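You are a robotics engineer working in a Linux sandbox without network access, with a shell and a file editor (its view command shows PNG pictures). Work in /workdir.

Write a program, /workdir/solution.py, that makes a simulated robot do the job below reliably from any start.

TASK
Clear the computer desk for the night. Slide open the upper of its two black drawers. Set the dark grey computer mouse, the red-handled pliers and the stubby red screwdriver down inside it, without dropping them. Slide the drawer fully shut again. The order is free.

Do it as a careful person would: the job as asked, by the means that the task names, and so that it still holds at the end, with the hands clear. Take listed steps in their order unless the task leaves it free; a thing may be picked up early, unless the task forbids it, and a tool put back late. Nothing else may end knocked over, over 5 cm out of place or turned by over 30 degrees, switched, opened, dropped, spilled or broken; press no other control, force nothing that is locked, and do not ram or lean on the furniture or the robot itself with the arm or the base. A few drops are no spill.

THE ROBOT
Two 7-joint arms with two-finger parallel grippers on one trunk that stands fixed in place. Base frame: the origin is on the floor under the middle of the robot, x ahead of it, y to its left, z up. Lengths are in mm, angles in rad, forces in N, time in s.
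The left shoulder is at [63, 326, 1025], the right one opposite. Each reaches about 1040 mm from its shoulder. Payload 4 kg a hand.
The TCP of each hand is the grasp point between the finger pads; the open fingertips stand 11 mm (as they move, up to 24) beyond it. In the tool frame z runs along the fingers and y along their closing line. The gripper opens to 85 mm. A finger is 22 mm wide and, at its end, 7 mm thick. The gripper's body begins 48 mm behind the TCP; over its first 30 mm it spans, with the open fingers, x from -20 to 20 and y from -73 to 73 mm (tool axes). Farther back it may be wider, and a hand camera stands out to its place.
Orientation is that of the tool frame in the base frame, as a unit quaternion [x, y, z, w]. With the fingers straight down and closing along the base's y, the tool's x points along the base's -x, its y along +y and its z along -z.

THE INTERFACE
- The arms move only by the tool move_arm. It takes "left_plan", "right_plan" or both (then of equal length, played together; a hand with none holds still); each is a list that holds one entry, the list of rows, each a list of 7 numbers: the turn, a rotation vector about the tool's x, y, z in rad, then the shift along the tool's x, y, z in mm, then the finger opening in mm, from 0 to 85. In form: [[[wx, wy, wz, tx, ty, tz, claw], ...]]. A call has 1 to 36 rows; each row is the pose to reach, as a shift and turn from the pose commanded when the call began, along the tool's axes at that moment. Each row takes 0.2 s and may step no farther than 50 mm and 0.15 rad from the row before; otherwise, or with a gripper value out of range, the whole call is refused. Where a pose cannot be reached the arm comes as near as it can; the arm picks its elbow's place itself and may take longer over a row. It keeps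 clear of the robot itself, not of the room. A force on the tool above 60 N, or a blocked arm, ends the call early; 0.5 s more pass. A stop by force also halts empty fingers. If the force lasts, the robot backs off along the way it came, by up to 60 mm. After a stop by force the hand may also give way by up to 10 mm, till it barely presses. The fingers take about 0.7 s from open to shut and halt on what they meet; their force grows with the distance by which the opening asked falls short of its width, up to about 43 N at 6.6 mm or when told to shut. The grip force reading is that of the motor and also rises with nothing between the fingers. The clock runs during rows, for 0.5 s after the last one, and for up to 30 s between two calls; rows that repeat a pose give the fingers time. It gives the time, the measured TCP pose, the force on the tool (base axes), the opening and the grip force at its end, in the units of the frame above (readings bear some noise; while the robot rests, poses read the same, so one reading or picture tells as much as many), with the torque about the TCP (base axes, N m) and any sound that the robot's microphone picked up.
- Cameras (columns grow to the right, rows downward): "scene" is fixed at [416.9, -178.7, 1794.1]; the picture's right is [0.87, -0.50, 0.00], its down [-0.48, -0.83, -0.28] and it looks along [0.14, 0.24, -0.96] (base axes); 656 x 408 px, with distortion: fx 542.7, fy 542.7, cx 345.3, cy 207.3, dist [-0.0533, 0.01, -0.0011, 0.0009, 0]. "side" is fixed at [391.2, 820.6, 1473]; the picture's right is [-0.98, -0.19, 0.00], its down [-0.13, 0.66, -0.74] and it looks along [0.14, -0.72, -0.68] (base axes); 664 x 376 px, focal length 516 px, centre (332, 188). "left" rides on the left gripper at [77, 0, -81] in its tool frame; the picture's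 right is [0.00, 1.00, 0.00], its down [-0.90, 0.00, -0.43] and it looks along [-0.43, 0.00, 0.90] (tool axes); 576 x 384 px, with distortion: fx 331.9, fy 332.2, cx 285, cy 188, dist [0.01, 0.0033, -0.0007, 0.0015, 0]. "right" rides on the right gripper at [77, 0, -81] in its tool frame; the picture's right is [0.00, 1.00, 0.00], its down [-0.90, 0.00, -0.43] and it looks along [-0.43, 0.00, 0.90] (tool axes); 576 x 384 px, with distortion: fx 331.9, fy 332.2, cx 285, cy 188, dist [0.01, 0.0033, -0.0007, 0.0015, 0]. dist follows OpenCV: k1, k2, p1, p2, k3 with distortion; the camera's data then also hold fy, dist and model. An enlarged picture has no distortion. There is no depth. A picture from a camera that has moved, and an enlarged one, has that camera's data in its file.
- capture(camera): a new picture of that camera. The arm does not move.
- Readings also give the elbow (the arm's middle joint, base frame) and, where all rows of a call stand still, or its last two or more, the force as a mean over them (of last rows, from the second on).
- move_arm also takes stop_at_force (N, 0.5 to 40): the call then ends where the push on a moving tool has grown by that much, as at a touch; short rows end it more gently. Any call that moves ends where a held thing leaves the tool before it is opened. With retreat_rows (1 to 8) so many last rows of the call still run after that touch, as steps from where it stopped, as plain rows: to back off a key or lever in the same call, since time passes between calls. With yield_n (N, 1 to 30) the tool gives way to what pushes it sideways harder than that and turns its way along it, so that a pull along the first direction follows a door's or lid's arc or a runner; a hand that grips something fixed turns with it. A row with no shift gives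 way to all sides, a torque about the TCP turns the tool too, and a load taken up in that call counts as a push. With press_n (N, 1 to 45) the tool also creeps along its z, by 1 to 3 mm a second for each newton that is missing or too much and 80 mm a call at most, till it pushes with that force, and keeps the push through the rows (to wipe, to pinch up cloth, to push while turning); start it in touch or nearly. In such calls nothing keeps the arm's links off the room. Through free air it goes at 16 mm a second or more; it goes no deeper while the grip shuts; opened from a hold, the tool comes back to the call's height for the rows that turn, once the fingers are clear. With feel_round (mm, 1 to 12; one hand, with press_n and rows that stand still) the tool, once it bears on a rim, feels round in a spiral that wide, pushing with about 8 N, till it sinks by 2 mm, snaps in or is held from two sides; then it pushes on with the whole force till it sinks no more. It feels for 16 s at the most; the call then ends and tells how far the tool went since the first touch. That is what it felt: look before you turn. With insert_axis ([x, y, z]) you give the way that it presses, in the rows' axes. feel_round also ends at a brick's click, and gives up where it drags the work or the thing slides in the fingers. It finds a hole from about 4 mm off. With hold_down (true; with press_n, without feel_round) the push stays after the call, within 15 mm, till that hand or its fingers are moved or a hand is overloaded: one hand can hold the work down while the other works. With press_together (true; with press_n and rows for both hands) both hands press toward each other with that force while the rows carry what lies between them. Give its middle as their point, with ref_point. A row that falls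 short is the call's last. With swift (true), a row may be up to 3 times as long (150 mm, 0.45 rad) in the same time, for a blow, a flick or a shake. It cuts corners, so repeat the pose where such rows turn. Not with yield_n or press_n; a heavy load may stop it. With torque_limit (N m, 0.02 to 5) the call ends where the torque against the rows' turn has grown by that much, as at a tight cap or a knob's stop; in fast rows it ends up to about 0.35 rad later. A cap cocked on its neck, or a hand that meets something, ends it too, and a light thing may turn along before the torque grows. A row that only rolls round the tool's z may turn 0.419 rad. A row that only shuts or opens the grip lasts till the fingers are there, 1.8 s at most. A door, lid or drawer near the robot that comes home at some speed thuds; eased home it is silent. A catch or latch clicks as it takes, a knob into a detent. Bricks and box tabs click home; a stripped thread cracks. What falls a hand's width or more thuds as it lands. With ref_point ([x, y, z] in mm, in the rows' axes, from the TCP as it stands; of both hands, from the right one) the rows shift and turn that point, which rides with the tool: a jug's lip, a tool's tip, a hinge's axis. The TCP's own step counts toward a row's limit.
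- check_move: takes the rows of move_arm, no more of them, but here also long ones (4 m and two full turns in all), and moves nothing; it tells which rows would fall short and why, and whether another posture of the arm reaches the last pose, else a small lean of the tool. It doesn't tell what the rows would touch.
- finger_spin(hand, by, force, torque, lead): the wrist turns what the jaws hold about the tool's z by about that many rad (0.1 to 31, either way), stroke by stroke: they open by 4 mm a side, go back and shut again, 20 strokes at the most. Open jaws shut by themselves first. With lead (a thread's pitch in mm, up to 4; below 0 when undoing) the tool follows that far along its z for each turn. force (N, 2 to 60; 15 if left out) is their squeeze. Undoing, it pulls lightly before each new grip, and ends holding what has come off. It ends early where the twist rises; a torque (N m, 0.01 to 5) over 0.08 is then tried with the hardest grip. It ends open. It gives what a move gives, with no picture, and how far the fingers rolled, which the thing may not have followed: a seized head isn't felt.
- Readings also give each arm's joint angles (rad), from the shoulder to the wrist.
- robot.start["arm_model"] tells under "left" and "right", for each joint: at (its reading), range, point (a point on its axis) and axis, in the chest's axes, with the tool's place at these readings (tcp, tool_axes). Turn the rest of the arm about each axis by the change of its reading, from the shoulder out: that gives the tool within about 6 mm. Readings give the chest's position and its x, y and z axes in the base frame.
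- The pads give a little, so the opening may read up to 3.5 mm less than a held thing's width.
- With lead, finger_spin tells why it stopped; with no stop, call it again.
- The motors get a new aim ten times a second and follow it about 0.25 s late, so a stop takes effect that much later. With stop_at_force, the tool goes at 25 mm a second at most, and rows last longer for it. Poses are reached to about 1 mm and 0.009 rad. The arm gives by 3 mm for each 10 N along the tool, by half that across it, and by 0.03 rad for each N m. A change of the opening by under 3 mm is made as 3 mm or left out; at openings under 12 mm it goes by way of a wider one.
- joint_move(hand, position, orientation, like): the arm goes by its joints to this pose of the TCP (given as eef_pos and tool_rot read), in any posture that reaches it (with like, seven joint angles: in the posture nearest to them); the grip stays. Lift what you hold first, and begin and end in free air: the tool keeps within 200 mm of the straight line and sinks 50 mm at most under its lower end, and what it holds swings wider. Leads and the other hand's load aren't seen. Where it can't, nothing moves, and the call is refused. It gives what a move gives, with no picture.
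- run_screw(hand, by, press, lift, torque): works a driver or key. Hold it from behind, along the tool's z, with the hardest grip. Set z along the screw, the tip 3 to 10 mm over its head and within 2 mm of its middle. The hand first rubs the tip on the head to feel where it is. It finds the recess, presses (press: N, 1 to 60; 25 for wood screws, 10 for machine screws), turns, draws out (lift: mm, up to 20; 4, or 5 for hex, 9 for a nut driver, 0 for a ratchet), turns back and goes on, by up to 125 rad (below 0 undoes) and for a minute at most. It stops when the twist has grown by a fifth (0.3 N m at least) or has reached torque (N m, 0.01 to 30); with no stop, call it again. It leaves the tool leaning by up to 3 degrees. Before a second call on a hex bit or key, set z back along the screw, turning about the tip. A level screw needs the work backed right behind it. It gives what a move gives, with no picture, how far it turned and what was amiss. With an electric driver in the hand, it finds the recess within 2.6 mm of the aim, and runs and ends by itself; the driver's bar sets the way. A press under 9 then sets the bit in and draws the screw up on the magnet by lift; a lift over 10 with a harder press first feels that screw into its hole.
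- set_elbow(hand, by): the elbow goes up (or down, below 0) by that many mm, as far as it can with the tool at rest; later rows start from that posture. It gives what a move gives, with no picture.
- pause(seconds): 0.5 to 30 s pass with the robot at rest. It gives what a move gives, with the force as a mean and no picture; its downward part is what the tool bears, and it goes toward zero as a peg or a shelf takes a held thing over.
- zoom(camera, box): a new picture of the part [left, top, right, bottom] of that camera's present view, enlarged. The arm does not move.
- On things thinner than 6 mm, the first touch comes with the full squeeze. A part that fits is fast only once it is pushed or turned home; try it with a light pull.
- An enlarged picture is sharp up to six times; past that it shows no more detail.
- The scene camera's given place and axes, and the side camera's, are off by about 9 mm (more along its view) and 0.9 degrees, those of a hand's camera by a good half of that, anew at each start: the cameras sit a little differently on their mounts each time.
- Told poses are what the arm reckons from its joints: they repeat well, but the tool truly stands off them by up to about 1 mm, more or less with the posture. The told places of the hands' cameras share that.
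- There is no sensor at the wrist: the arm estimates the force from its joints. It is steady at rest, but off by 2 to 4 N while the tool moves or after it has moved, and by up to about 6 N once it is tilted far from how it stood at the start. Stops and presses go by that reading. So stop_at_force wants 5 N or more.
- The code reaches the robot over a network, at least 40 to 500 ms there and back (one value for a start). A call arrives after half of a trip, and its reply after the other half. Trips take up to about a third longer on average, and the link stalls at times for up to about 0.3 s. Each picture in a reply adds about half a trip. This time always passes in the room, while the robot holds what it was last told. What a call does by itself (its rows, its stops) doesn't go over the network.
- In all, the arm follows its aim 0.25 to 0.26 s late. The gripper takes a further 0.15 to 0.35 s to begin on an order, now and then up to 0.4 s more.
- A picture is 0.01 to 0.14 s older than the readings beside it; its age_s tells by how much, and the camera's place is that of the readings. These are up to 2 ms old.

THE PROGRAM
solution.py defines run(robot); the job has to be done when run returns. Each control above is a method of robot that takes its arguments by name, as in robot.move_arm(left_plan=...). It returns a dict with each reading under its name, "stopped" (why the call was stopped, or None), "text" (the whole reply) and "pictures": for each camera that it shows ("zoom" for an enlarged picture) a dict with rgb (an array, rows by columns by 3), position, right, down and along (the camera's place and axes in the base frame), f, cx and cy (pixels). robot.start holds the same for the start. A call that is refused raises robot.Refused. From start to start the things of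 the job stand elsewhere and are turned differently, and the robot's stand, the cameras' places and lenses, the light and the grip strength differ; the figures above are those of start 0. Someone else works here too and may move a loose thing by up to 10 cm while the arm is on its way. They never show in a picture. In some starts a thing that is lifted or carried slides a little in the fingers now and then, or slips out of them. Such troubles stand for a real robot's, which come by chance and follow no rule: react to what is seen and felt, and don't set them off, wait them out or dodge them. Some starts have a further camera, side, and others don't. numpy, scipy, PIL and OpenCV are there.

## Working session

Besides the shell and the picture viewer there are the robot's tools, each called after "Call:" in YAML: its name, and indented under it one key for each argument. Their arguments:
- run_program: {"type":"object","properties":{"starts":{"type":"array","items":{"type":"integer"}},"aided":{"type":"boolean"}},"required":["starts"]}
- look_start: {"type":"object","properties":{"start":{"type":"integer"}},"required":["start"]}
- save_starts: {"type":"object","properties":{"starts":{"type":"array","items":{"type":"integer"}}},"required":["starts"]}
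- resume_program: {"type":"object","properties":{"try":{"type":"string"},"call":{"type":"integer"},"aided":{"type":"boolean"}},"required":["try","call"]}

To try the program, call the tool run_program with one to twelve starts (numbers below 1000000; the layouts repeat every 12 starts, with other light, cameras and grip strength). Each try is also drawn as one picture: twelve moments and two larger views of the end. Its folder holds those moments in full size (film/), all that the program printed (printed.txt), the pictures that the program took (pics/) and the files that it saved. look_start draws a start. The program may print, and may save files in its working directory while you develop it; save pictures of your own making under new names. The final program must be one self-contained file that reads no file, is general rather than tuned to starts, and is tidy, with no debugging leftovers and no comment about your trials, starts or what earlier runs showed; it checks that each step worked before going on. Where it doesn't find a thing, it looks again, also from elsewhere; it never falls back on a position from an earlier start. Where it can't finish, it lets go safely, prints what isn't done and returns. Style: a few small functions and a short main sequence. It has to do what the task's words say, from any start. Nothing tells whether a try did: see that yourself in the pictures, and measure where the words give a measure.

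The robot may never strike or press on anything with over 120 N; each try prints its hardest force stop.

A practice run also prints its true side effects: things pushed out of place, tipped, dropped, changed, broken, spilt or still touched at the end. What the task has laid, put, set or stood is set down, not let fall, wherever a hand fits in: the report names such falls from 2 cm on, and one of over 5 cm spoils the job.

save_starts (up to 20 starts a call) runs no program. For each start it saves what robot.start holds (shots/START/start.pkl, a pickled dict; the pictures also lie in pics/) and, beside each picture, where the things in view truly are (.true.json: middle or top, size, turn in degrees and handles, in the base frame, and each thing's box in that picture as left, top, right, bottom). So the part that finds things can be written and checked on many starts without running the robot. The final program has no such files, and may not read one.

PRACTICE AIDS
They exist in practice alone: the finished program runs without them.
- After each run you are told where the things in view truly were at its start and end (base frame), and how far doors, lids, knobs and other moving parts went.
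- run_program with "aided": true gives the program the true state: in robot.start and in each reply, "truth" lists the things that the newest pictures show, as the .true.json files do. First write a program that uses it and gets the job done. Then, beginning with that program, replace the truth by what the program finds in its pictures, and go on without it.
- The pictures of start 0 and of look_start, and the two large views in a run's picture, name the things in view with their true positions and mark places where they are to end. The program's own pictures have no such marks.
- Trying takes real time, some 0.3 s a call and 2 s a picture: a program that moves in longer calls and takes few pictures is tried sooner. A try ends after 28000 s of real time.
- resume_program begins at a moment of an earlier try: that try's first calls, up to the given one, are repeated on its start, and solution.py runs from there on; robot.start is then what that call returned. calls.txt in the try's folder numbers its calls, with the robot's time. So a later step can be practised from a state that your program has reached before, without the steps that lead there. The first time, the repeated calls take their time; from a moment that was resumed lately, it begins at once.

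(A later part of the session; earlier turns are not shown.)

```bash
cd /workdir; python3 -c "
import json,pickle
for i in range(20):
    s=pickle.load(open(f'shots/{i}/start.pkl','rb'))
    print(i,list(s['pictures']), s['left_eef_pos'], s['right_eef_pos'], s['chest position'] if 'chest position' in s else None, s['pictures']['scene']['position'], s['pictures']['scene']['rgb'].shape, s['pictures']['scene']['f'], s['pictures']['left']['f'])
    t=json.load(open(f'shots/{i}/pics/000_scene.true.json'))
    for o in (t if isinstance(t,list) else t.get('things',t)):
        print('   ',o)
"
```

```text
0 ['scene', 'right', 'left', 'side'] [478.0, 259.2, 1048.7] [432.5, -157.2, 1069.5] [0.1, 0.0, 1025.0] [ 416.9 -178.7 1794.1] (408, 656, 3) 542.7 331.9
    {'name': 'desk upper drawer', 'centre': [902.0, 95.0, 542.0], 'handles': [[731.0, 93.0, 589.0]], 'moves': 'slides', 'axis': [-1.0, -0.02, 0.0], 'now': 0.0, 'shut_open': [0.0, 362.0], 'box': [370, 107, 465, 259]}
    {'name': 'computer mouse', 'centre': [820.0, 20.0, 770.0], 'size': [102.0, 54.0, 35.0], 'yaw': 0.0, 'tilt': 0, 'foot_top_z': [753.0, 788.0], 'box': [449, 151, 494, 186]}
    {'name': 'pliers', 'centre': [836.0, 126.0, 762.0], 'size': [171.0, 73.0, 24.0], 'yaw': 0.0, 'tilt': 2, 'foot_top_z': [747.0, 776.0], 'box': [407, 114, 493, 135]}
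    {'name': 'stubby screwdriver', 'centre': [893.0, -50.0, 769.0], 'size': [95.0, 36.0, 33.0], 'yaw': 168.0, 'tilt': 0, 'foot_top_z': [753.0, 786.0], 'handles': [[918.0, -56.0, 769.0]], 'box': [498, 165, 545, 187]}
1 ['scene', 'right', 'left', 'side'] [548.2, 304.3, 974.4] [511.7, -182.9, 1024.4] [-0.1, 0.1, 1024.7] [ 395.1 -158.2 1723.8] (408, 656, 3) 496.5 331.9
    {'name': 'desk upper drawer', 'centre': [952.0, 45.0, 542.0], 'handles': [[781.0, 43.0, 589.0]], 'moves': 'slides', 'axis': [-1.0, -0.02, 0.0], 'now': 0.0, 'shut_open': [0.0, 362.0], 'box': [310, 97, 442, 199]}
    {'name': 'computer mouse', 'centre': [870.0, -30.0, 770.0], 'size': [102.0, 54.0, 35.0], 'yaw': 0.0, 'tilt': 0, 'foot_top_z': [753.0, 788.0], 'box': [406, 97, 441, 137]}
    {'name': 'pliers', 'centre': [886.0, 76.0, 762.0], 'size': [171.0, 73.0, 24.0], 'yaw': 0.0, 'tilt': 2, 'foot_top_z': [747.0, 776.0], 'box': [352, 63, 422, 111]}
    {'name': 'stubby screwdriver', 'centre': [918.0, -133.0, 769.0], 'size': [95.0, 36.0, 33.0], 'yaw': -169.0, 'tilt': 0, 'foot_top_z': [753.0, 786.0], 'handles': [[943.0, -128.0, 769.0]], 'box': [466, 106, 492, 148]}
    {'name': 'keyboard enter key', 'centre': [924.0, 311.0, 774.0], 'handles': [[924.0, 311.0, 778.0]], 'moves': 'slides', 'axis': [0.0, 0.0, -1.0], 'now': -0.0, 'shut_open': [0.0, 3.0], 'box': [302, 5, 321, 22]}
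    {'name': 'computer keyboard', 'centre': [913.0, 363.0, 765.0], 'size': [486.0, 186.0, 31.0], 'yaw': -92.0, 'tilt': 0, 'foot_top_z': [750.0, 781.0], 'box': [189, -16, 401, 96]}
2 ['scene', 'right', 'left', 'side'] [472.0, 269.0, 1038.6] [441.4, -129.2, 1048.7] [-0.0, -0.1, 1024.9] [ 592.2  -60.4 1805.9] (408, 656, 3) 542.7 331.9
    {'name': 'desk upper drawer', 'centre': [952.0, 45.0, 542.0], 'handles': [[781.0, 43.0, 589.0]], 'moves': 'slides', 'axis': [-1.0, -0.02, 0.0], 'now': 0.0, 'shut_open': [0.0, 362.0], 'box': [431, 174, 445, 340]}
    {'name': 'computer mouse', 'centre': [870.0, -30.0, 770.0], 'size': [102.0, 54.0, 35.0], 'yaw': 0.0, 'tilt': 0, 'foot_top_z': [753.0, 788.0], 'box': [467, 274, 520, 303]}
    {'name': 'pliers', 'centre': [886.0, 76.0, 762.0], 'size': [171.0, 73.0, 24.0], 'yaw': 0.0, 'tilt': 2, 'foot_top_z': [747.0, 776.0], 'box': [458, 214, 546, 255]}
    {'name': 'stubby screwdriver', 'centre': [844.0, -122.0, 769.0], 'size': [95.0, 36.0, 33.0], 'yaw': 174.0, 'tilt': 0, 'foot_top_z': [753.0, 786.0], 'handles': [[870.0, -125.0, 769.0]], 'box': [454, 329, 506, 350]}
3 ['scene', 'right', 'left', 'side'] [496.1, 221.5, 1024.8] [489.5, -235.4, 1014.4] [-0.2, 0.1, 1024.6] [ 170.8   65.6 2038. ] (408, 656, 3) 540.8 331.9
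    {'name': 'desk upper drawer', 'centre': [952.0, -5.0, 542.0], 'handles': [[781.0, -7.0, 589.0]], 'moves': 'slides', 'axis': [-1.0, -0.02, 0.0], 'now': 0.0, 'shut_open': [0.0, 362.0], 'box': [247, 136, 374, 205]}
    {'name': 'computer mouse', 'centre': [870.0, -80.0, 770.0], 'size': [102.0, 54.0, 35.0], 'yaw': 0.0, 'tilt': 0, 'foot_top_z': [753.0, 788.0], 'box': [316, 97, 339, 131]}
    {'name': 'pliers', 'centre': [886.0, 26.0, 762.0], 'size': [171.0, 73.0, 24.0], 'yaw': 0.0, 'tilt': 2, 'foot_top_z': [747.0, 776.0], 'box': [283, 90, 295, 152]}
    {'name': 'stubby screwdriver', 'centre': [982.0, -172.0, 769.0], 'size': [95.0, 36.0, 33.0], 'yaw': 78.0, 'tilt': 0, 'foot_top_z': [753.0, 786.0], 'handles': [[977.0, -197.0, 769.0]], 'box': [330, 60, 364, 75]}
4 ['scene', 'right', 'left', 'side'] [533.2, 328.5, 968.7] [560.6, -240.8, 965.7] [-0.1, -0.1, 1024.9] [ 243.8  117.3 2043.1] (408, 656, 3) 542.7 331.9
    {'name': 'desk upper drawer', 'centre': [952.0, 95.0, 542.0], 'handles': [[781.0, 93.0, 589.0]], 'moves': 'slides', 'axis': [-1.0, -0.02, 0.0], 'now': 0.0, 'shut_open': [0.0, 362.0], 'box': [260, 130, 395, 173]}
    {'name': 'computer mouse', 'centre': [870.0, 20.0, 770.0], 'size': [102.0, 54.0, 35.0], 'yaw': 0.0, 'tilt': 0, 'foot_top_z': [753.0, 788.0], 'box': [342, 80, 364, 117]}
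    {'name': 'pliers', 'centre': [886.0, 126.0, 762.0], 'size': [171.0, 73.0, 24.0], 'yaw': 0.0, 'tilt': 2, 'foot_top_z': [747.0, 776.0], 'box': [301, 66, 324, 129]}
    {'name': 'stubby screwdriver', 'centre': [916.0, -62.0, 769.0], 'size': [95.0, 36.0, 33.0], 'yaw': 28.0, 'tilt': 0, 'foot_top_z': [753.0, 786.0], 'handles': [[893.0, -74.0, 769.0]], 'box': [371, 66, 396, 95]}
    {'name': 'keyboard enter key', 'centre': [924.0, 361.0, 774.0], 'handles': [[924.0, 361.0, 778.0]], 'moves': 'slides', 'axis': [0.0, 0.0, -1.0], 'now': -0.0, 'shut_open': [0.0, 3.0], 'box': [209, 88, 226, 95]}
5 ['scene', 'right', 'left', 'side'] [423.2, 180.6, 1071.7] [505.4, -199.1, 989.0] [0.1, 0.0, 1024.7] [ 487.2 -186.7 1820.1] (408, 656, 3) 542.7 331.9
    {'name': 'desk upper drawer', 'centre': [902.0, 45.0, 542.0], 'handles': [[731.0, 43.0, 589.0]], 'moves': 'slides', 'axis': [-1.0, -0.02, 0.0], 'now': 0.0, 'shut_open': [0.0, 362.0], 'box': [416, 127, 462, 291]}
    {'name': 'computer mouse', 'centre': [820.0, -30.0, 770.0], 'size': [102.0, 54.0, 35.0], 'yaw': 0.0, 'tilt': 0, 'foot_top_z': [753.0, 788.0], 'box': [471, 206, 521, 235]}
    {'name': 'pliers', 'centre': [836.0, 76.0, 762.0], 'size': [171.0, 73.0, 24.0], 'yaw': 0.0, 'tilt': 2, 'foot_top_z': [747.0, 776.0], 'box': [448, 158, 537, 184]}
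    {'name': 'stubby screwdriver', 'centre': [808.0, -122.0, 769.0], 'size': [95.0, 36.0, 33.0], 'yaw': 9.0, 'tilt': 0, 'foot_top_z': [753.0, 786.0], 'handles': [[782.0, -126.0, 769.0]], 'box': [476, 259, 522, 282]}
    {'name': 'loose cable tie', 'centre': [799.0, 29.0, 754.0], 'corners': [[772.0, 51.0, 754.0], [772.0, 51.0, 754.0], [825.0, 8.0, 754.0], [825.0, 8.0, 754.0]], 'top_z': 754.0, 'box': [463, 186, 493, 203]}
    {'name': "pliers' moving handle", 'centre': [817.0, 21.0, 764.0], 'moves': 'turns', 'axis': [0.01, 0.04, 1.0], 'pivot': [872.0, 50.0, 762.0], 'now': -0.0, 'shut_open': [0.0, 25.0], 'box': [458, 171, 536, 215]}
6 ['scene', 'right', 'left', 'side'] [479.4, 255.7, 1025.3] [507.5, -194.4, 1027.9] [-0.1, 0.0, 1024.8] [ 337.7 -120.2 1744.8] (408, 656, 3) 476.9 331.9
    {'name': 'desk upper drawer', 'centre': [902.0, 45.0, 542.0], 'handles': [[731.0, 43.0, 589.0]], 'moves': 'slides', 'axis': [-1.0, -0.02, 0.0], 'now': 0.0, 'shut_open': [0.0, 362.0], 'box': [311, 97, 445, 193]}
    {'name': 'computer mouse', 'centre': [820.0, -30.0, 770.0], 'size': [102.0, 54.0, 35.0], 'yaw': 0.0, 'tilt': 0, 'foot_top_z': [753.0, 788.0], 'box': [407, 89, 439, 128]}
    {'name': 'pliers', 'centre': [836.0, 76.0, 762.0], 'size': [171.0, 73.0, 24.0], 'yaw': 0.0, 'tilt': 2, 'foot_top_z': [747.0, 776.0], 'box': [354, 56, 416, 107]}
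    {'name': 'stubby screwdriver', 'centre': [813.0, -113.0, 769.0], 'size': [95.0, 36.0, 33.0], 'yaw': -145.0, 'tilt': 0, 'foot_top_z': [753.0, 786.0], 'handles': [[834.0, -98.0, 769.0]], 'box': [444, 107, 462, 150]}
7 ['scene', 'right', 'left', 'side'] [410.4, 605.0, 1019.9] [369.2, 70.8, 1014.0] [0.0, 0.2, 1024.7] [ 241.2  183.6 1741.6] (408, 656, 3) 360.3 331.9
    {'name': 'desk upper drawer', 'centre': [641.0, 634.0, 542.0], 'handles': [[522.0, 512.0, 589.0]], 'moves': 'slides', 'axis': [-0.69, -0.72, 0.0], 'now': 0.0, 'shut_open': [0.0, 362.0], 'box': [255, 162, 368, 203]}
    {'name': 'computer mouse', 'centre': [637.0, 523.0, 770.0], 'size': [102.0, 54.0, 35.0], 'yaw': 45.0, 'tilt': 0, 'foot_top_z': [753.0, 788.0], 'box': [321, 121, 339, 152]}
    {'name': 'pliers', 'centre': [847.0, 602.0, 759.0], 'size': [171.0, 73.0, 24.0], 'yaw': -153.0, 'tilt': 0, 'foot_top_z': [747.0, 771.0], 'box': [334, 55, 362, 99]}
    {'name': 'stubby screwdriver', 'centre': [700.0, 474.0, 769.0], 'size': [95.0, 36.0, 33.0], 'yaw': 45.0, 'tilt': 0, 'foot_top_z': [753.0, 786.0], 'handles': [[682.0, 455.0, 769.0]], 'box': [351, 117, 363, 145]}
    {'name': 'keyboard enter key', 'centre': [433.0, 803.0, 774.0], 'handles': [[433.0, 803.0, 778.0]], 'moves': 'slides', 'axis': [0.0, 0.0, -1.0], 'now': -0.0, 'shut_open': [0.0, 3.0], 'box': [208, 133, 222, 141]}
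    {'name': 'loose cable tie', 'centre': [580.0, 550.0, 754.0], 'corners': [[546.0, 546.0, 754.0], [546.0, 546.0, 754.0], [613.0, 554.0, 754.0], [613.0, 554.0, 754.0]], 'top_z': 754.0}
    {'name': 'computer keyboard', 'centre': [389.0, 832.0, 765.0], 'size': [486.0, 186.0, 31.0], 'yaw': -47.0, 'tilt': 0, 'foot_top_z': [750.0, 781.0], 'box': [121, 106, 281, 175]}
    {'name': 'loose data lead', 'centre': [512.0, 843.0, 778.0], 'corners': [[404.0, 896.0, 786.0], [562.0, 659.0, 781.0], [613.0, 888.0, 766.0], [589.0, 939.0, 758.0]], 'top_z': 802.0, 'box': [223, 79, 279, 130]}
    {'name': 'loose cable tie', 'centre': [645.0, 680.0, 754.0], 'corners': [[640.0, 703.0, 754.0], [651.0, 657.0, 754.0], [651.0, 657.0, 754.0], [640.0, 703.0, 754.0]], 'top_z': 754.0}
    {'name': 'mouse mat', 'centre': [664.0, 551.0, 751.0], 'size': [210.0, 256.0, 3.0], 'yaw': 45.0, 'tilt': 0, 'foot_top_z': [750.0, 753.0], 'box': [283, 93, 374, 165]}
    {'name': 'loose cable tie', 'centre': [675.0, 636.0, 754.0], 'corners': [[679.0, 672.0, 754.0], [672.0, 601.0, 754.0], [672.0, 601.0, 754.0], [679.0, 672.0, 754.0]], 'top_z': 754.0}
    {'name': 'video plug', 'centre': [542.0, 876.0, 758.0], 'size': [34.0, 48.0, 16.0], 'yaw': 15.0, 'tilt': 0, 'foot_top_z': [750.0, 766.0]}
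8 ['scene', 'right', 'left', 'side'] [485.1, 244.8, 1002.8] [442.2, -128.3, 1063.5] [0.1, 0.0, 1024.8] [ 735.6 -113.9 1826.1] (408, 656, 3) 506.4 331.9
    {'name': 'desk upper drawer', 'centre': [952.0, 45.0, 542.0], 'handles': [[781.0, 43.0, 589.0]], 'moves': 'slides', 'axis': [-1.0, -0.02, 0.0], 'now': 0.0, 'shut_open': [0.0, 362.0], 'box': [388, 215, 417, 245]}
    {'name': 'computer mouse', 'centre': [870.0, -30.0, 770.0], 'size': [102.0, 54.0, 35.0], 'yaw': 0.0, 'tilt': 0, 'foot_top_z': [753.0, 788.0], 'box': [398, 258, 438, 299]}
    {'name': 'pliers', 'centre': [886.0, 76.0, 762.0], 'size': [171.0, 73.0, 24.0], 'yaw': 0.0, 'tilt': 2, 'foot_top_z': [747.0, 776.0], 'box': [434, 210, 478, 288]}
    {'name': 'stubby screwdriver', 'centre': [957.0, -115.0, 769.0], 'size': [95.0, 36.0, 33.0], 'yaw': -28.0, 'tilt': 0, 'foot_top_z': [753.0, 786.0], 'handles': [[934.0, -103.0, 769.0]], 'box': [405, 314, 425, 359]}
9 ['scene', 'right', 'left', 'side'] [494.9, 224.1, 1002.4] [510.6, -186.3, 988.5] [0.1, 0.1, 1024.9] [ 734.3  122.8 1808.3] (408, 656, 3) 499.2 331.9
    {'name': 'desk upper drawer', 'centre': [952.0, 95.0, 542.0], 'handles': [[781.0, 93.0, 589.0]], 'moves': 'slides', 'axis': [-1.0, -0.02, 0.0], 'now': 0.0, 'shut_open': [0.0, 362.0], 'box': [316, 261, 350, 287]}
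    {'name': 'computer mouse', 'centre': [870.0, 20.0, 770.0], 'size': [102.0, 54.0, 35.0], 'yaw': 0.0, 'tilt': 0, 'foot_top_z': [753.0, 788.0], 'box': [258, 264, 296, 306]}
    {'name': 'pliers', 'centre': [886.0, 126.0, 762.0], 'size': [171.0, 73.0, 24.0], 'yaw': 0.0, 'tilt': 2, 'foot_top_z': [747.0, 776.0], 'box': [273, 296, 348, 347]}
    {'name': 'stubby screwdriver', 'centre': [929.0, -68.0, 769.0], 'size': [95.0, 36.0, 33.0], 'yaw': -92.0, 'tilt': 0, 'foot_top_z': [753.0, 786.0], 'handles': [[930.0, -42.0, 769.0]], 'box': [212, 265, 247, 299]}
10 ['scene', 'right', 'left', 'side'] [507.7, 193.6, 998.1] [506.0, -200.3, 1050.5] [-0.1, -0.1, 1024.6] [ 640.5  105.1 1834.7] (408, 656, 3) 522.0 331.9
    {'name': 'desk upper drawer', 'centre': [902.0, 45.0, 542.0], 'handles': [[731.0, 43.0, 589.0]], 'moves': 'slides', 'axis': [-1.0, -0.02, 0.0], 'now': 0.0, 'shut_open': [0.0, 362.0], 'box': [252, 202, 328, 320]}
    {'name': 'computer mouse', 'centre': [820.0, -30.0, 770.0], 'size': [102.0, 54.0, 35.0], 'yaw': 0.0, 'tilt': 0, 'foot_top_z': [753.0, 788.0], 'box': [208, 231, 252, 266]}
    {'name': 'pliers', 'centre': [836.0, 76.0, 762.0], 'size': [171.0, 73.0, 24.0], 'yaw': 0.0, 'tilt': 2, 'foot_top_z': [747.0, 776.0], 'box': [207, 281, 293, 307]}
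    {'name': 'stubby screwdriver', 'centre': [862.0, -121.0, 769.0], 'size': [95.0, 36.0, 33.0], 'yaw': -83.0, 'tilt': 0, 'foot_top_z': [753.0, 786.0], 'handles': [[859.0, -95.0, 769.0]], 'box': [178, 205, 209, 242]}
    {'name': 'loose cable tie', 'centre': [799.0, 29.0, 754.0], 'corners': [[772.0, 51.0, 754.0], [772.0, 51.0, 754.0], [825.0, 8.0, 754.0], [825.0, 8.0, 754.0]], 'top_z': 754.0, 'box': [238, 264, 271, 270]}
    {'name': "pliers' moving handle", 'centre': [817.0, 21.0, 764.0], 'moves': 'turns', 'axis': [0.01, 0.04, 1.0], 'pivot': [872.0, 50.0, 762.0], 'now': -0.0, 'shut_open': [0.0, 25.0], 'box': [209, 240, 267, 311]}
    {'name': 'keyboard enter key', 'centre': [874.0, 311.0, 774.0], 'handles': [[874.0, 311.0, 778.0]], 'moves': 'slides', 'axis': [0.0, 0.0, -1.0], 'now': -0.0, 'shut_open': [0.0, 3.0], 'box': [285, 394, 303, 417]}
11 ['scene', 'right', 'left', 'side'] [490.2, 233.9, 979.0] [493.8, -227.4, 1020.3] [-0.0, -0.1, 1024.8] [ 588.1  206.1 1788.5] (408, 656, 3) 542.7 331.9
    {'name': 'desk upper drawer', 'centre': [952.0, 45.0, 542.0], 'handles': [[781.0, 43.0, 589.0]], 'moves': 'slides', 'axis': [-1.0, -0.02, 0.0], 'now': 0.0, 'shut_open': [0.0, 362.0], 'box': [239, 207, 264, 377]}
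    {'name': 'computer mouse', 'centre': [870.0, -30.0, 770.0], 'size': [102.0, 54.0, 35.0], 'yaw': 0.0, 'tilt': 0, 'foot_top_z': [753.0, 788.0], 'box': [176, 223, 229, 251]}
    {'name': 'pliers', 'centre': [886.0, 76.0, 762.0], 'size': [171.0, 73.0, 24.0], 'yaw': 0.0, 'tilt': 2, 'foot_top_z': [747.0, 776.0], 'box': [145, 271, 232, 311]}
    {'name': 'stubby screwdriver', 'centre': [850.0, -119.0, 769.0], 'size': [95.0, 36.0, 33.0], 'yaw': 130.0, 'tilt': 0, 'foot_top_z': [753.0, 786.0], 'handles': [[867.0, -139.0, 769.0]], 'box': [199, 172, 232, 212]}
12 ['scene', 'right', 'left', 'side'] [459.9, 290.6, 1063.0] [444.6, -117.8, 1042.7] [-0.0, 0.1, 1024.9] [ 316.1   82.2 1771.8] (408, 656, 3) 433.7 331.9
    {'name': 'desk upper drawer', 'centre': [902.0, 95.0, 542.0], 'handles': [[731.0, 93.0, 589.0]], 'moves': 'slides', 'axis': [-1.0, -0.02, 0.0], 'now': 0.0, 'shut_open': [0.0, 362.0], 'box': [224, 123, 354, 188]}
    {'name': 'computer mouse', 'centre': [820.0, 20.0, 770.0], 'size': [102.0, 54.0, 35.0], 'yaw': 0.0, 'tilt': 0, 'foot_top_z': [753.0, 788.0], 'box': [292, 81, 318, 118]}
    {'name': 'pliers', 'centre': [836.0, 126.0, 762.0], 'size': [171.0, 73.0, 24.0], 'yaw': 0.0, 'tilt': 2, 'foot_top_z': [747.0, 776.0], 'box': [258, 73, 273, 141]}
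    {'name': 'stubby screwdriver', 'centre': [893.0, -50.0, 769.0], 'size': [95.0, 36.0, 33.0], 'yaw': 168.0, 'tilt': 0, 'foot_top_z': [753.0, 786.0], 'handles': [[918.0, -56.0, 769.0]], 'box': [313, 47, 328, 84]}
13 ['scene', 'right', 'left', 'side'] [497.0, 221.0, 1002.0] [521.7, -150.2, 981.6] [-0.0, 0.2, 1024.9] [ 788.4  233.5 1777.1] (408, 656, 3) 542.7 331.9
    {'name': 'desk upper drawer', 'centre': [952.0, 45.0, 542.0], 'handles': [[781.0, 43.0, 589.0]], 'moves': 'slides', 'axis': [-1.0, -0.02, 0.0], 'now': 0.0, 'shut_open': [0.0, 362.0], 'box': [285, 260, 312, 297]}
    {'name': 'computer mouse', 'centre': [870.0, -30.0, 770.0], 'size': [102.0, 54.0, 35.0], 'yaw': 0.0, 'tilt': 0, 'foot_top_z': [753.0, 788.0], 'box': [205, 241, 254, 282]}
    {'name': 'pliers', 'centre': [886.0, 76.0, 762.0], 'size': [171.0, 73.0, 24.0], 'yaw': 0.0, 'tilt': 2, 'foot_top_z': [747.0, 776.0], 'box': [204, 295, 300, 329]}
    {'name': 'stubby screwdriver', 'centre': [918.0, -133.0, 769.0], 'size': [95.0, 36.0, 33.0], 'yaw': -169.0, 'tilt': 0, 'foot_top_z': [753.0, 786.0], 'handles': [[943.0, -128.0, 769.0]], 'box': [156, 215, 200, 253]}
    {'name': 'loose cable tie', 'centre': [849.0, 29.0, 754.0], 'corners': [[822.0, 51.0, 754.0], [822.0, 51.0, 754.0], [875.0, 8.0, 754.0], [875.0, 8.0, 754.0]], 'top_z': 754.0, 'box': [239, 279, 275, 284]}
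    {'name': "pliers' moving handle", 'centre': [867.0, 21.0, 764.0], 'moves': 'turns', 'axis': [0.01, 0.04, 1.0], 'pivot': [922.0, 50.0, 762.0], 'now': -0.0, 'shut_open': [0.0, 25.0], 'box': [206, 251, 272, 332]}
14 ['scene', 'right', 'left', 'side'] [472.5, 268.2, 1026.1] [484.4, -246.3, 1068.2] [-0.2, -0.2, 1024.7] [ 402.9 -152.1 1784.1] (408, 656, 3) 542.7 331.9
    {'name': 'desk upper drawer', 'centre': [952.0, 45.0, 542.0], 'handles': [[781.0, 43.0, 589.0]], 'moves': 'slides', 'axis': [-1.0, -0.02, 0.0], 'now': 0.0, 'shut_open': [0.0, 362.0], 'box': [348, 96, 477, 226]}
    {'name': 'computer mouse', 'centre': [870.0, -30.0, 770.0], 'size': [102.0, 54.0, 35.0], 'yaw': 0.0, 'tilt': 0, 'foot_top_z': [753.0, 788.0], 'box': [445, 111, 485, 151]}
    {'name': 'pliers', 'centre': [886.0, 76.0, 762.0], 'size': [171.0, 73.0, 24.0], 'yaw': 0.0, 'tilt': 2, 'foot_top_z': [747.0, 776.0], 'box': [391, 73, 470, 116]}
    {'name': 'stubby screwdriver', 'centre': [844.0, -122.0, 769.0], 'size': [95.0, 36.0, 33.0], 'yaw': 174.0, 'tilt': 0, 'foot_top_z': [753.0, 786.0], 'handles': [[870.0, -125.0, 769.0]], 'box': [474, 149, 515, 186]}
15 ['scene', 'right', 'left', 'side'] [521.8, 151.7, 1019.1] [502.3, -206.4, 1013.5] [-0.0, 0.1, 1024.8] [ 652.9  -48.1 1810.1] (408, 656, 3) 431.1 331.9
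    {'name': 'desk upper drawer', 'centre': [952.0, -5.0, 542.0], 'handles': [[781.0, -7.0, 589.0]], 'moves': 'slides', 'axis': [-1.0, -0.02, 0.0], 'now': 0.0, 'shut_open': [0.0, 362.0], 'box': [273, 245, 380, 314]}
    {'name': 'computer mouse', 'centre': [870.0, -80.0, 770.0], 'size': [102.0, 54.0, 35.0], 'yaw': 0.0, 'tilt': 0, 'foot_top_z': [753.0, 788.0], 'box': [267, 278, 298, 315]}
    {'name': 'pliers', 'centre': [886.0, 26.0, 762.0], 'size': [171.0, 73.0, 24.0], 'yaw': 0.0, 'tilt': 2, 'foot_top_z': [747.0, 776.0], 'box': [285, 300, 345, 350]}
    {'name': 'stubby screwdriver', 'centre': [982.0, -172.0, 769.0], 'size': [95.0, 36.0, 33.0], 'yaw': 78.0, 'tilt': 0, 'foot_top_z': [753.0, 786.0], 'handles': [[977.0, -197.0, 769.0]], 'box': [210, 297, 240, 328]}
16 ['scene', 'right', 'left', 'side'] [518.7, 284.7, 980.1] [438.0, -140.9, 1046.0] [-0.1, 0.2, 1024.8] [ 601.   219.6 1812.1] (408, 656, 3) 542.7 331.9
    {'name': 'desk upper drawer', 'centre': [952.0, 95.0, 542.0], 'handles': [[781.0, 93.0, 589.0]], 'moves': 'slides', 'axis': [-1.0, -0.02, 0.0], 'now': 0.0, 'shut_open': [0.0, 362.0], 'box': [251, 171, 272, 336]}
    {'name': 'computer mouse', 'centre': [870.0, 20.0, 770.0], 'size': [102.0, 54.0, 35.0], 'yaw': 0.0, 'tilt': 0, 'foot_top_z': [753.0, 788.0], 'box': [181, 194, 232, 222]}
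    {'name': 'pliers', 'centre': [886.0, 126.0, 762.0], 'size': [171.0, 73.0, 24.0], 'yaw': 0.0, 'tilt': 2, 'foot_top_z': [747.0, 776.0], 'box': [155, 248, 245, 279]}
    {'name': 'stubby screwdriver', 'centre': [916.0, -62.0, 769.0], 'size': [95.0, 36.0, 33.0], 'yaw': 28.0, 'tilt': 0, 'foot_top_z': [753.0, 786.0], 'handles': [[893.0, -74.0, 769.0]], 'box': [162, 151, 206, 182]}
    {'name': 'loose cable tie', 'centre': [849.0, 79.0, 754.0], 'corners': [[822.0, 101.0, 754.0], [822.0, 101.0, 754.0], [875.0, 58.0, 754.0], [875.0, 58.0, 754.0]], 'top_z': 754.0, 'box': [206, 228, 233, 249]}
17 ['scene', 'right', 'left', 'side'] [478.6, 257.6, 1031.4] [504.6, -202.8, 1026.1] [0.1, 0.1, 1024.8] [ 459.2   78.  1791.9] (408, 656, 3) 465.4 331.9
    {'name': 'desk upper drawer', 'centre': [902.0, 45.0, 542.0], 'handles': [[731.0, 43.0, 589.0]], 'moves': 'slides', 'axis': [-1.0, -0.02, 0.0], 'now': 0.0, 'shut_open': [0.0, 362.0], 'box': [230, 98, 351, 185]}
    {'name': 'computer mouse', 'centre': [820.0, -30.0, 770.0], 'size': [102.0, 54.0, 35.0], 'yaw': 0.0, 'tilt': 0, 'foot_top_z': [753.0, 788.0], 'box': [280, 64, 312, 104]}
    {'name': 'pliers', 'centre': [836.0, 76.0, 762.0], 'size': [171.0, 73.0, 24.0], 'yaw': 0.0, 'tilt': 2, 'foot_top_z': [747.0, 776.0], 'box': [244, 65, 267, 141]}
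    {'name': 'stubby screwdriver', 'centre': [808.0, -122.0, 769.0], 'size': [95.0, 36.0, 33.0], 'yaw': 9.0, 'tilt': 0, 'foot_top_z': [753.0, 786.0], 'handles': [[782.0, -126.0, 769.0]], 'box': [319, 53, 350, 86]}
18 ['scene', 'right', 'left', 'side'] [520.7, 295.6, 987.1] [496.3, -221.5, 978.3] [-0.2, 0.1, 1024.7] [ 457.    33.1 1758.9] (408, 656, 3) 462.9 331.9
    {'name': 'desk upper drawer', 'centre': [902.0, 45.0, 542.0], 'handles': [[731.0, 43.0, 589.0]], 'moves': 'slides', 'axis': [-1.0, -0.02, 0.0], 'now': 0.0, 'shut_open': [0.0, 362.0], 'box': [219, 96, 353, 176]}
    {'name': 'computer mouse', 'centre': [820.0, -30.0, 770.0], 'size': [102.0, 54.0, 35.0], 'yaw': 0.0, 'tilt': 0, 'foot_top_z': [753.0, 788.0], 'box': [280, 55, 311, 98]}
    {'name': 'pliers', 'centre': [836.0, 76.0, 762.0], 'size': [171.0, 73.0, 24.0], 'yaw': 0.0, 'tilt': 2, 'foot_top_z': [747.0, 776.0], 'box': [244, 51, 260, 132]}
    {'name': 'stubby screwdriver', 'centre': [813.0, -113.0, 769.0], 'size': [95.0, 36.0, 33.0], 'yaw': -145.0, 'tilt': 0, 'foot_top_z': [753.0, 786.0], 'handles': [[834.0, -98.0, 769.0]], 'box': [310, 45, 350, 74]}
    {'name': 'keyboard enter key', 'centre': [874.0, 311.0, 774.0], 'handles': [[874.0, 311.0, 778.0]], 'moves': 'slides', 'axis': [0.0, 0.0, -1.0], 'now': -0.0, 'shut_open': [0.0, 3.0], 'box': [133, 115, 155, 130]}
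    {'name': 'computer keyboard', 'centre': [863.0, 363.0, 765.0], 'size': [486.0, 186.0, 31.0], 'yaw': -92.0, 'tilt': 0, 'foot_top_z': [750.0, 781.0], 'box': [12, 54, 241, 220]}
    {'name': 'loose cable tie', 'centre': [799.0, 29.0, 754.0], 'corners': [[773.0, 51.0, 754.0], [773.0, 51.0, 754.0], [825.0, 8.0, 754.0], [825.0, 8.0, 754.0]], 'top_z': 754.0, 'box': [272, 84, 280, 112]}
19 ['scene', 'right', 'left', 'side'] [435.6, 619.1, 1019.5] [374.3, 43.4, 1072.4] [0.1, -0.0, 1025.0] [ 121.3  136.4 2109.4] (408, 656, 3) 492.1 331.9
    {'name': 'desk upper drawer', 'centre': [641.0, 634.0, 542.0], 'handles': [[522.0, 512.0, 589.0]], 'moves': 'slides', 'axis': [-0.69, -0.72, 0.0], 'now': 0.0, 'shut_open': [0.0, 362.0], 'box': [266, 169, 376, 213]}
    {'name': 'computer mouse', 'centre': [637.0, 523.0, 770.0], 'size': [102.0, 54.0, 35.0], 'yaw': 45.0, 'tilt': 0, 'foot_top_z': [753.0, 788.0], 'box': [327, 128, 346, 160]}
    {'name': 'pliers', 'centre': [847.0, 602.0, 759.0], 'size': [171.0, 73.0, 24.0], 'yaw': -153.0, 'tilt': 0, 'foot_top_z': [747.0, 771.0], 'box': [340, 58, 367, 104]}
    {'name': 'stubby screwdriver', 'centre': [700.0, 474.0, 769.0], 'size': [95.0, 36.0, 33.0], 'yaw': 45.0, 'tilt': 0, 'foot_top_z': [753.0, 786.0], 'handles': [[682.0, 455.0, 769.0]], 'box': [358, 123, 371, 151]}
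    {'name': 'keyboard enter key', 'centre': [433.0, 803.0, 774.0], 'handles': [[433.0, 803.0, 778.0]], 'moves': 'slides', 'axis': [0.0, 0.0, -1.0], 'now': -0.0, 'shut_open': [0.0, 3.0]}
    {'name': 'loose cable tie', 'centre': [580.0, 550.0, 754.0], 'corners': [[546.0, 546.0, 754.0], [546.0, 546.0, 754.0], [613.0, 554.0, 754.0], [613.0, 554.0, 754.0]], 'top_z': 754.0}
    {'name': 'loose data lead', 'centre': [512.0, 843.0, 778.0], 'corners': [[404.0, 896.0, 786.0], [562.0, 659.0, 781.0], [613.0, 888.0, 766.0], [589.0, 939.0, 758.0]], 'top_z': 802.0, 'box': [186, 126, 285, 140]}
    {'name': 'computer keyboard', 'centre': [389.0, 832.0, 765.0], 'size': [486.0, 186.0, 31.0], 'yaw': -47.0, 'tilt': 0, 'foot_top_z': [750.0, 781.0], 'box': [123, 114, 288, 198]}
    {'name': 'loose cable tie', 'centre': [645.0, 680.0, 754.0], 'corners': [[640.0, 703.0, 754.0], [651.0, 657.0, 754.0], [651.0, 657.0, 754.0], [640.0, 703.0, 754.0]], 'top_z': 754.0}
    {'name': 'loose cable tie', 'centre': [675.0, 636.0, 754.0], 'corners': [[679.0, 672.0, 754.0], [672.0, 601.0, 754.0], [672.0, 601.0, 754.0], [679.0, 672.0, 754.0]], 'top_z': 754.0}
    {'name': 'mouse mat', 'centre': [664.0, 551.0, 751.0], 'size': [210.0, 256.0, 3.0], 'yaw': 45.0, 'tilt': 0, 'foot_top_z': [750.0, 753.0], 'box': [288, 97, 382, 173]}
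    {'name': 'video plug', 'centre': [542.0, 876.0, 758.0], 'size': [34.0, 48.0, 16.0], 'yaw': 15.0, 'tilt': 0, 'foot_top_z': [750.0, 766.0]}
    {'name': 'keyboard F3 key', 'centre': [349.0, 987.0, 777.0], 'handles': [[349.0, 987.0, 781.0]], 'moves': 'slides', 'axis': [0.0, 0.0, -1.0], 'now': -0.0, 'shut_open': [0.0, 3.0], 'box': [152, 134, 159, 141]}
```

```bash
cd /workdir; mkdir -p work; cat > work/mont.py <<'E'
import pickle,sys,cv2,numpy as np
def mont(ims,cols,path,scale=1.0):
    h=max(i.shape[0] for i in ims); w=max(i.shape[1] for i in ims)
    rows=(len(ims)+cols-1)//cols
    M=np.zeros((rows*h,cols*w,3),np.uint8)
    for k,i in enumerate(ims):
        M[(k//cols)*h:(k//cols)*h+i.shape[0],(k%cols)*w:(k%cols)*w+i.shape[1]]=i
    if scale!=1: M=cv2.resize(M,None,fx=scale,fy=scale,interpolation=cv2.INTER_AREA if scale<1 else cv2.INTER_CUBIC)
    cv2.imwrite(path,M[:,:,::-1])
if __name__=='__main__':
    for cam in ['scene','left','right']:
        ims=[]
        for i in range(12):
            s=pickle.load(open(f'shots/{i}/start.pkl','rb'))
            im=s['pictures'][cam]['rgb'].copy()
            cv2.putText(im,str(i),(5,25),0,0.9,(255,255,0),2)
            ims.append(im)
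        mont(ims,3,f'work/m_{cam}.png')
E
python3 work/mont.py
```

```text
(no output)
```

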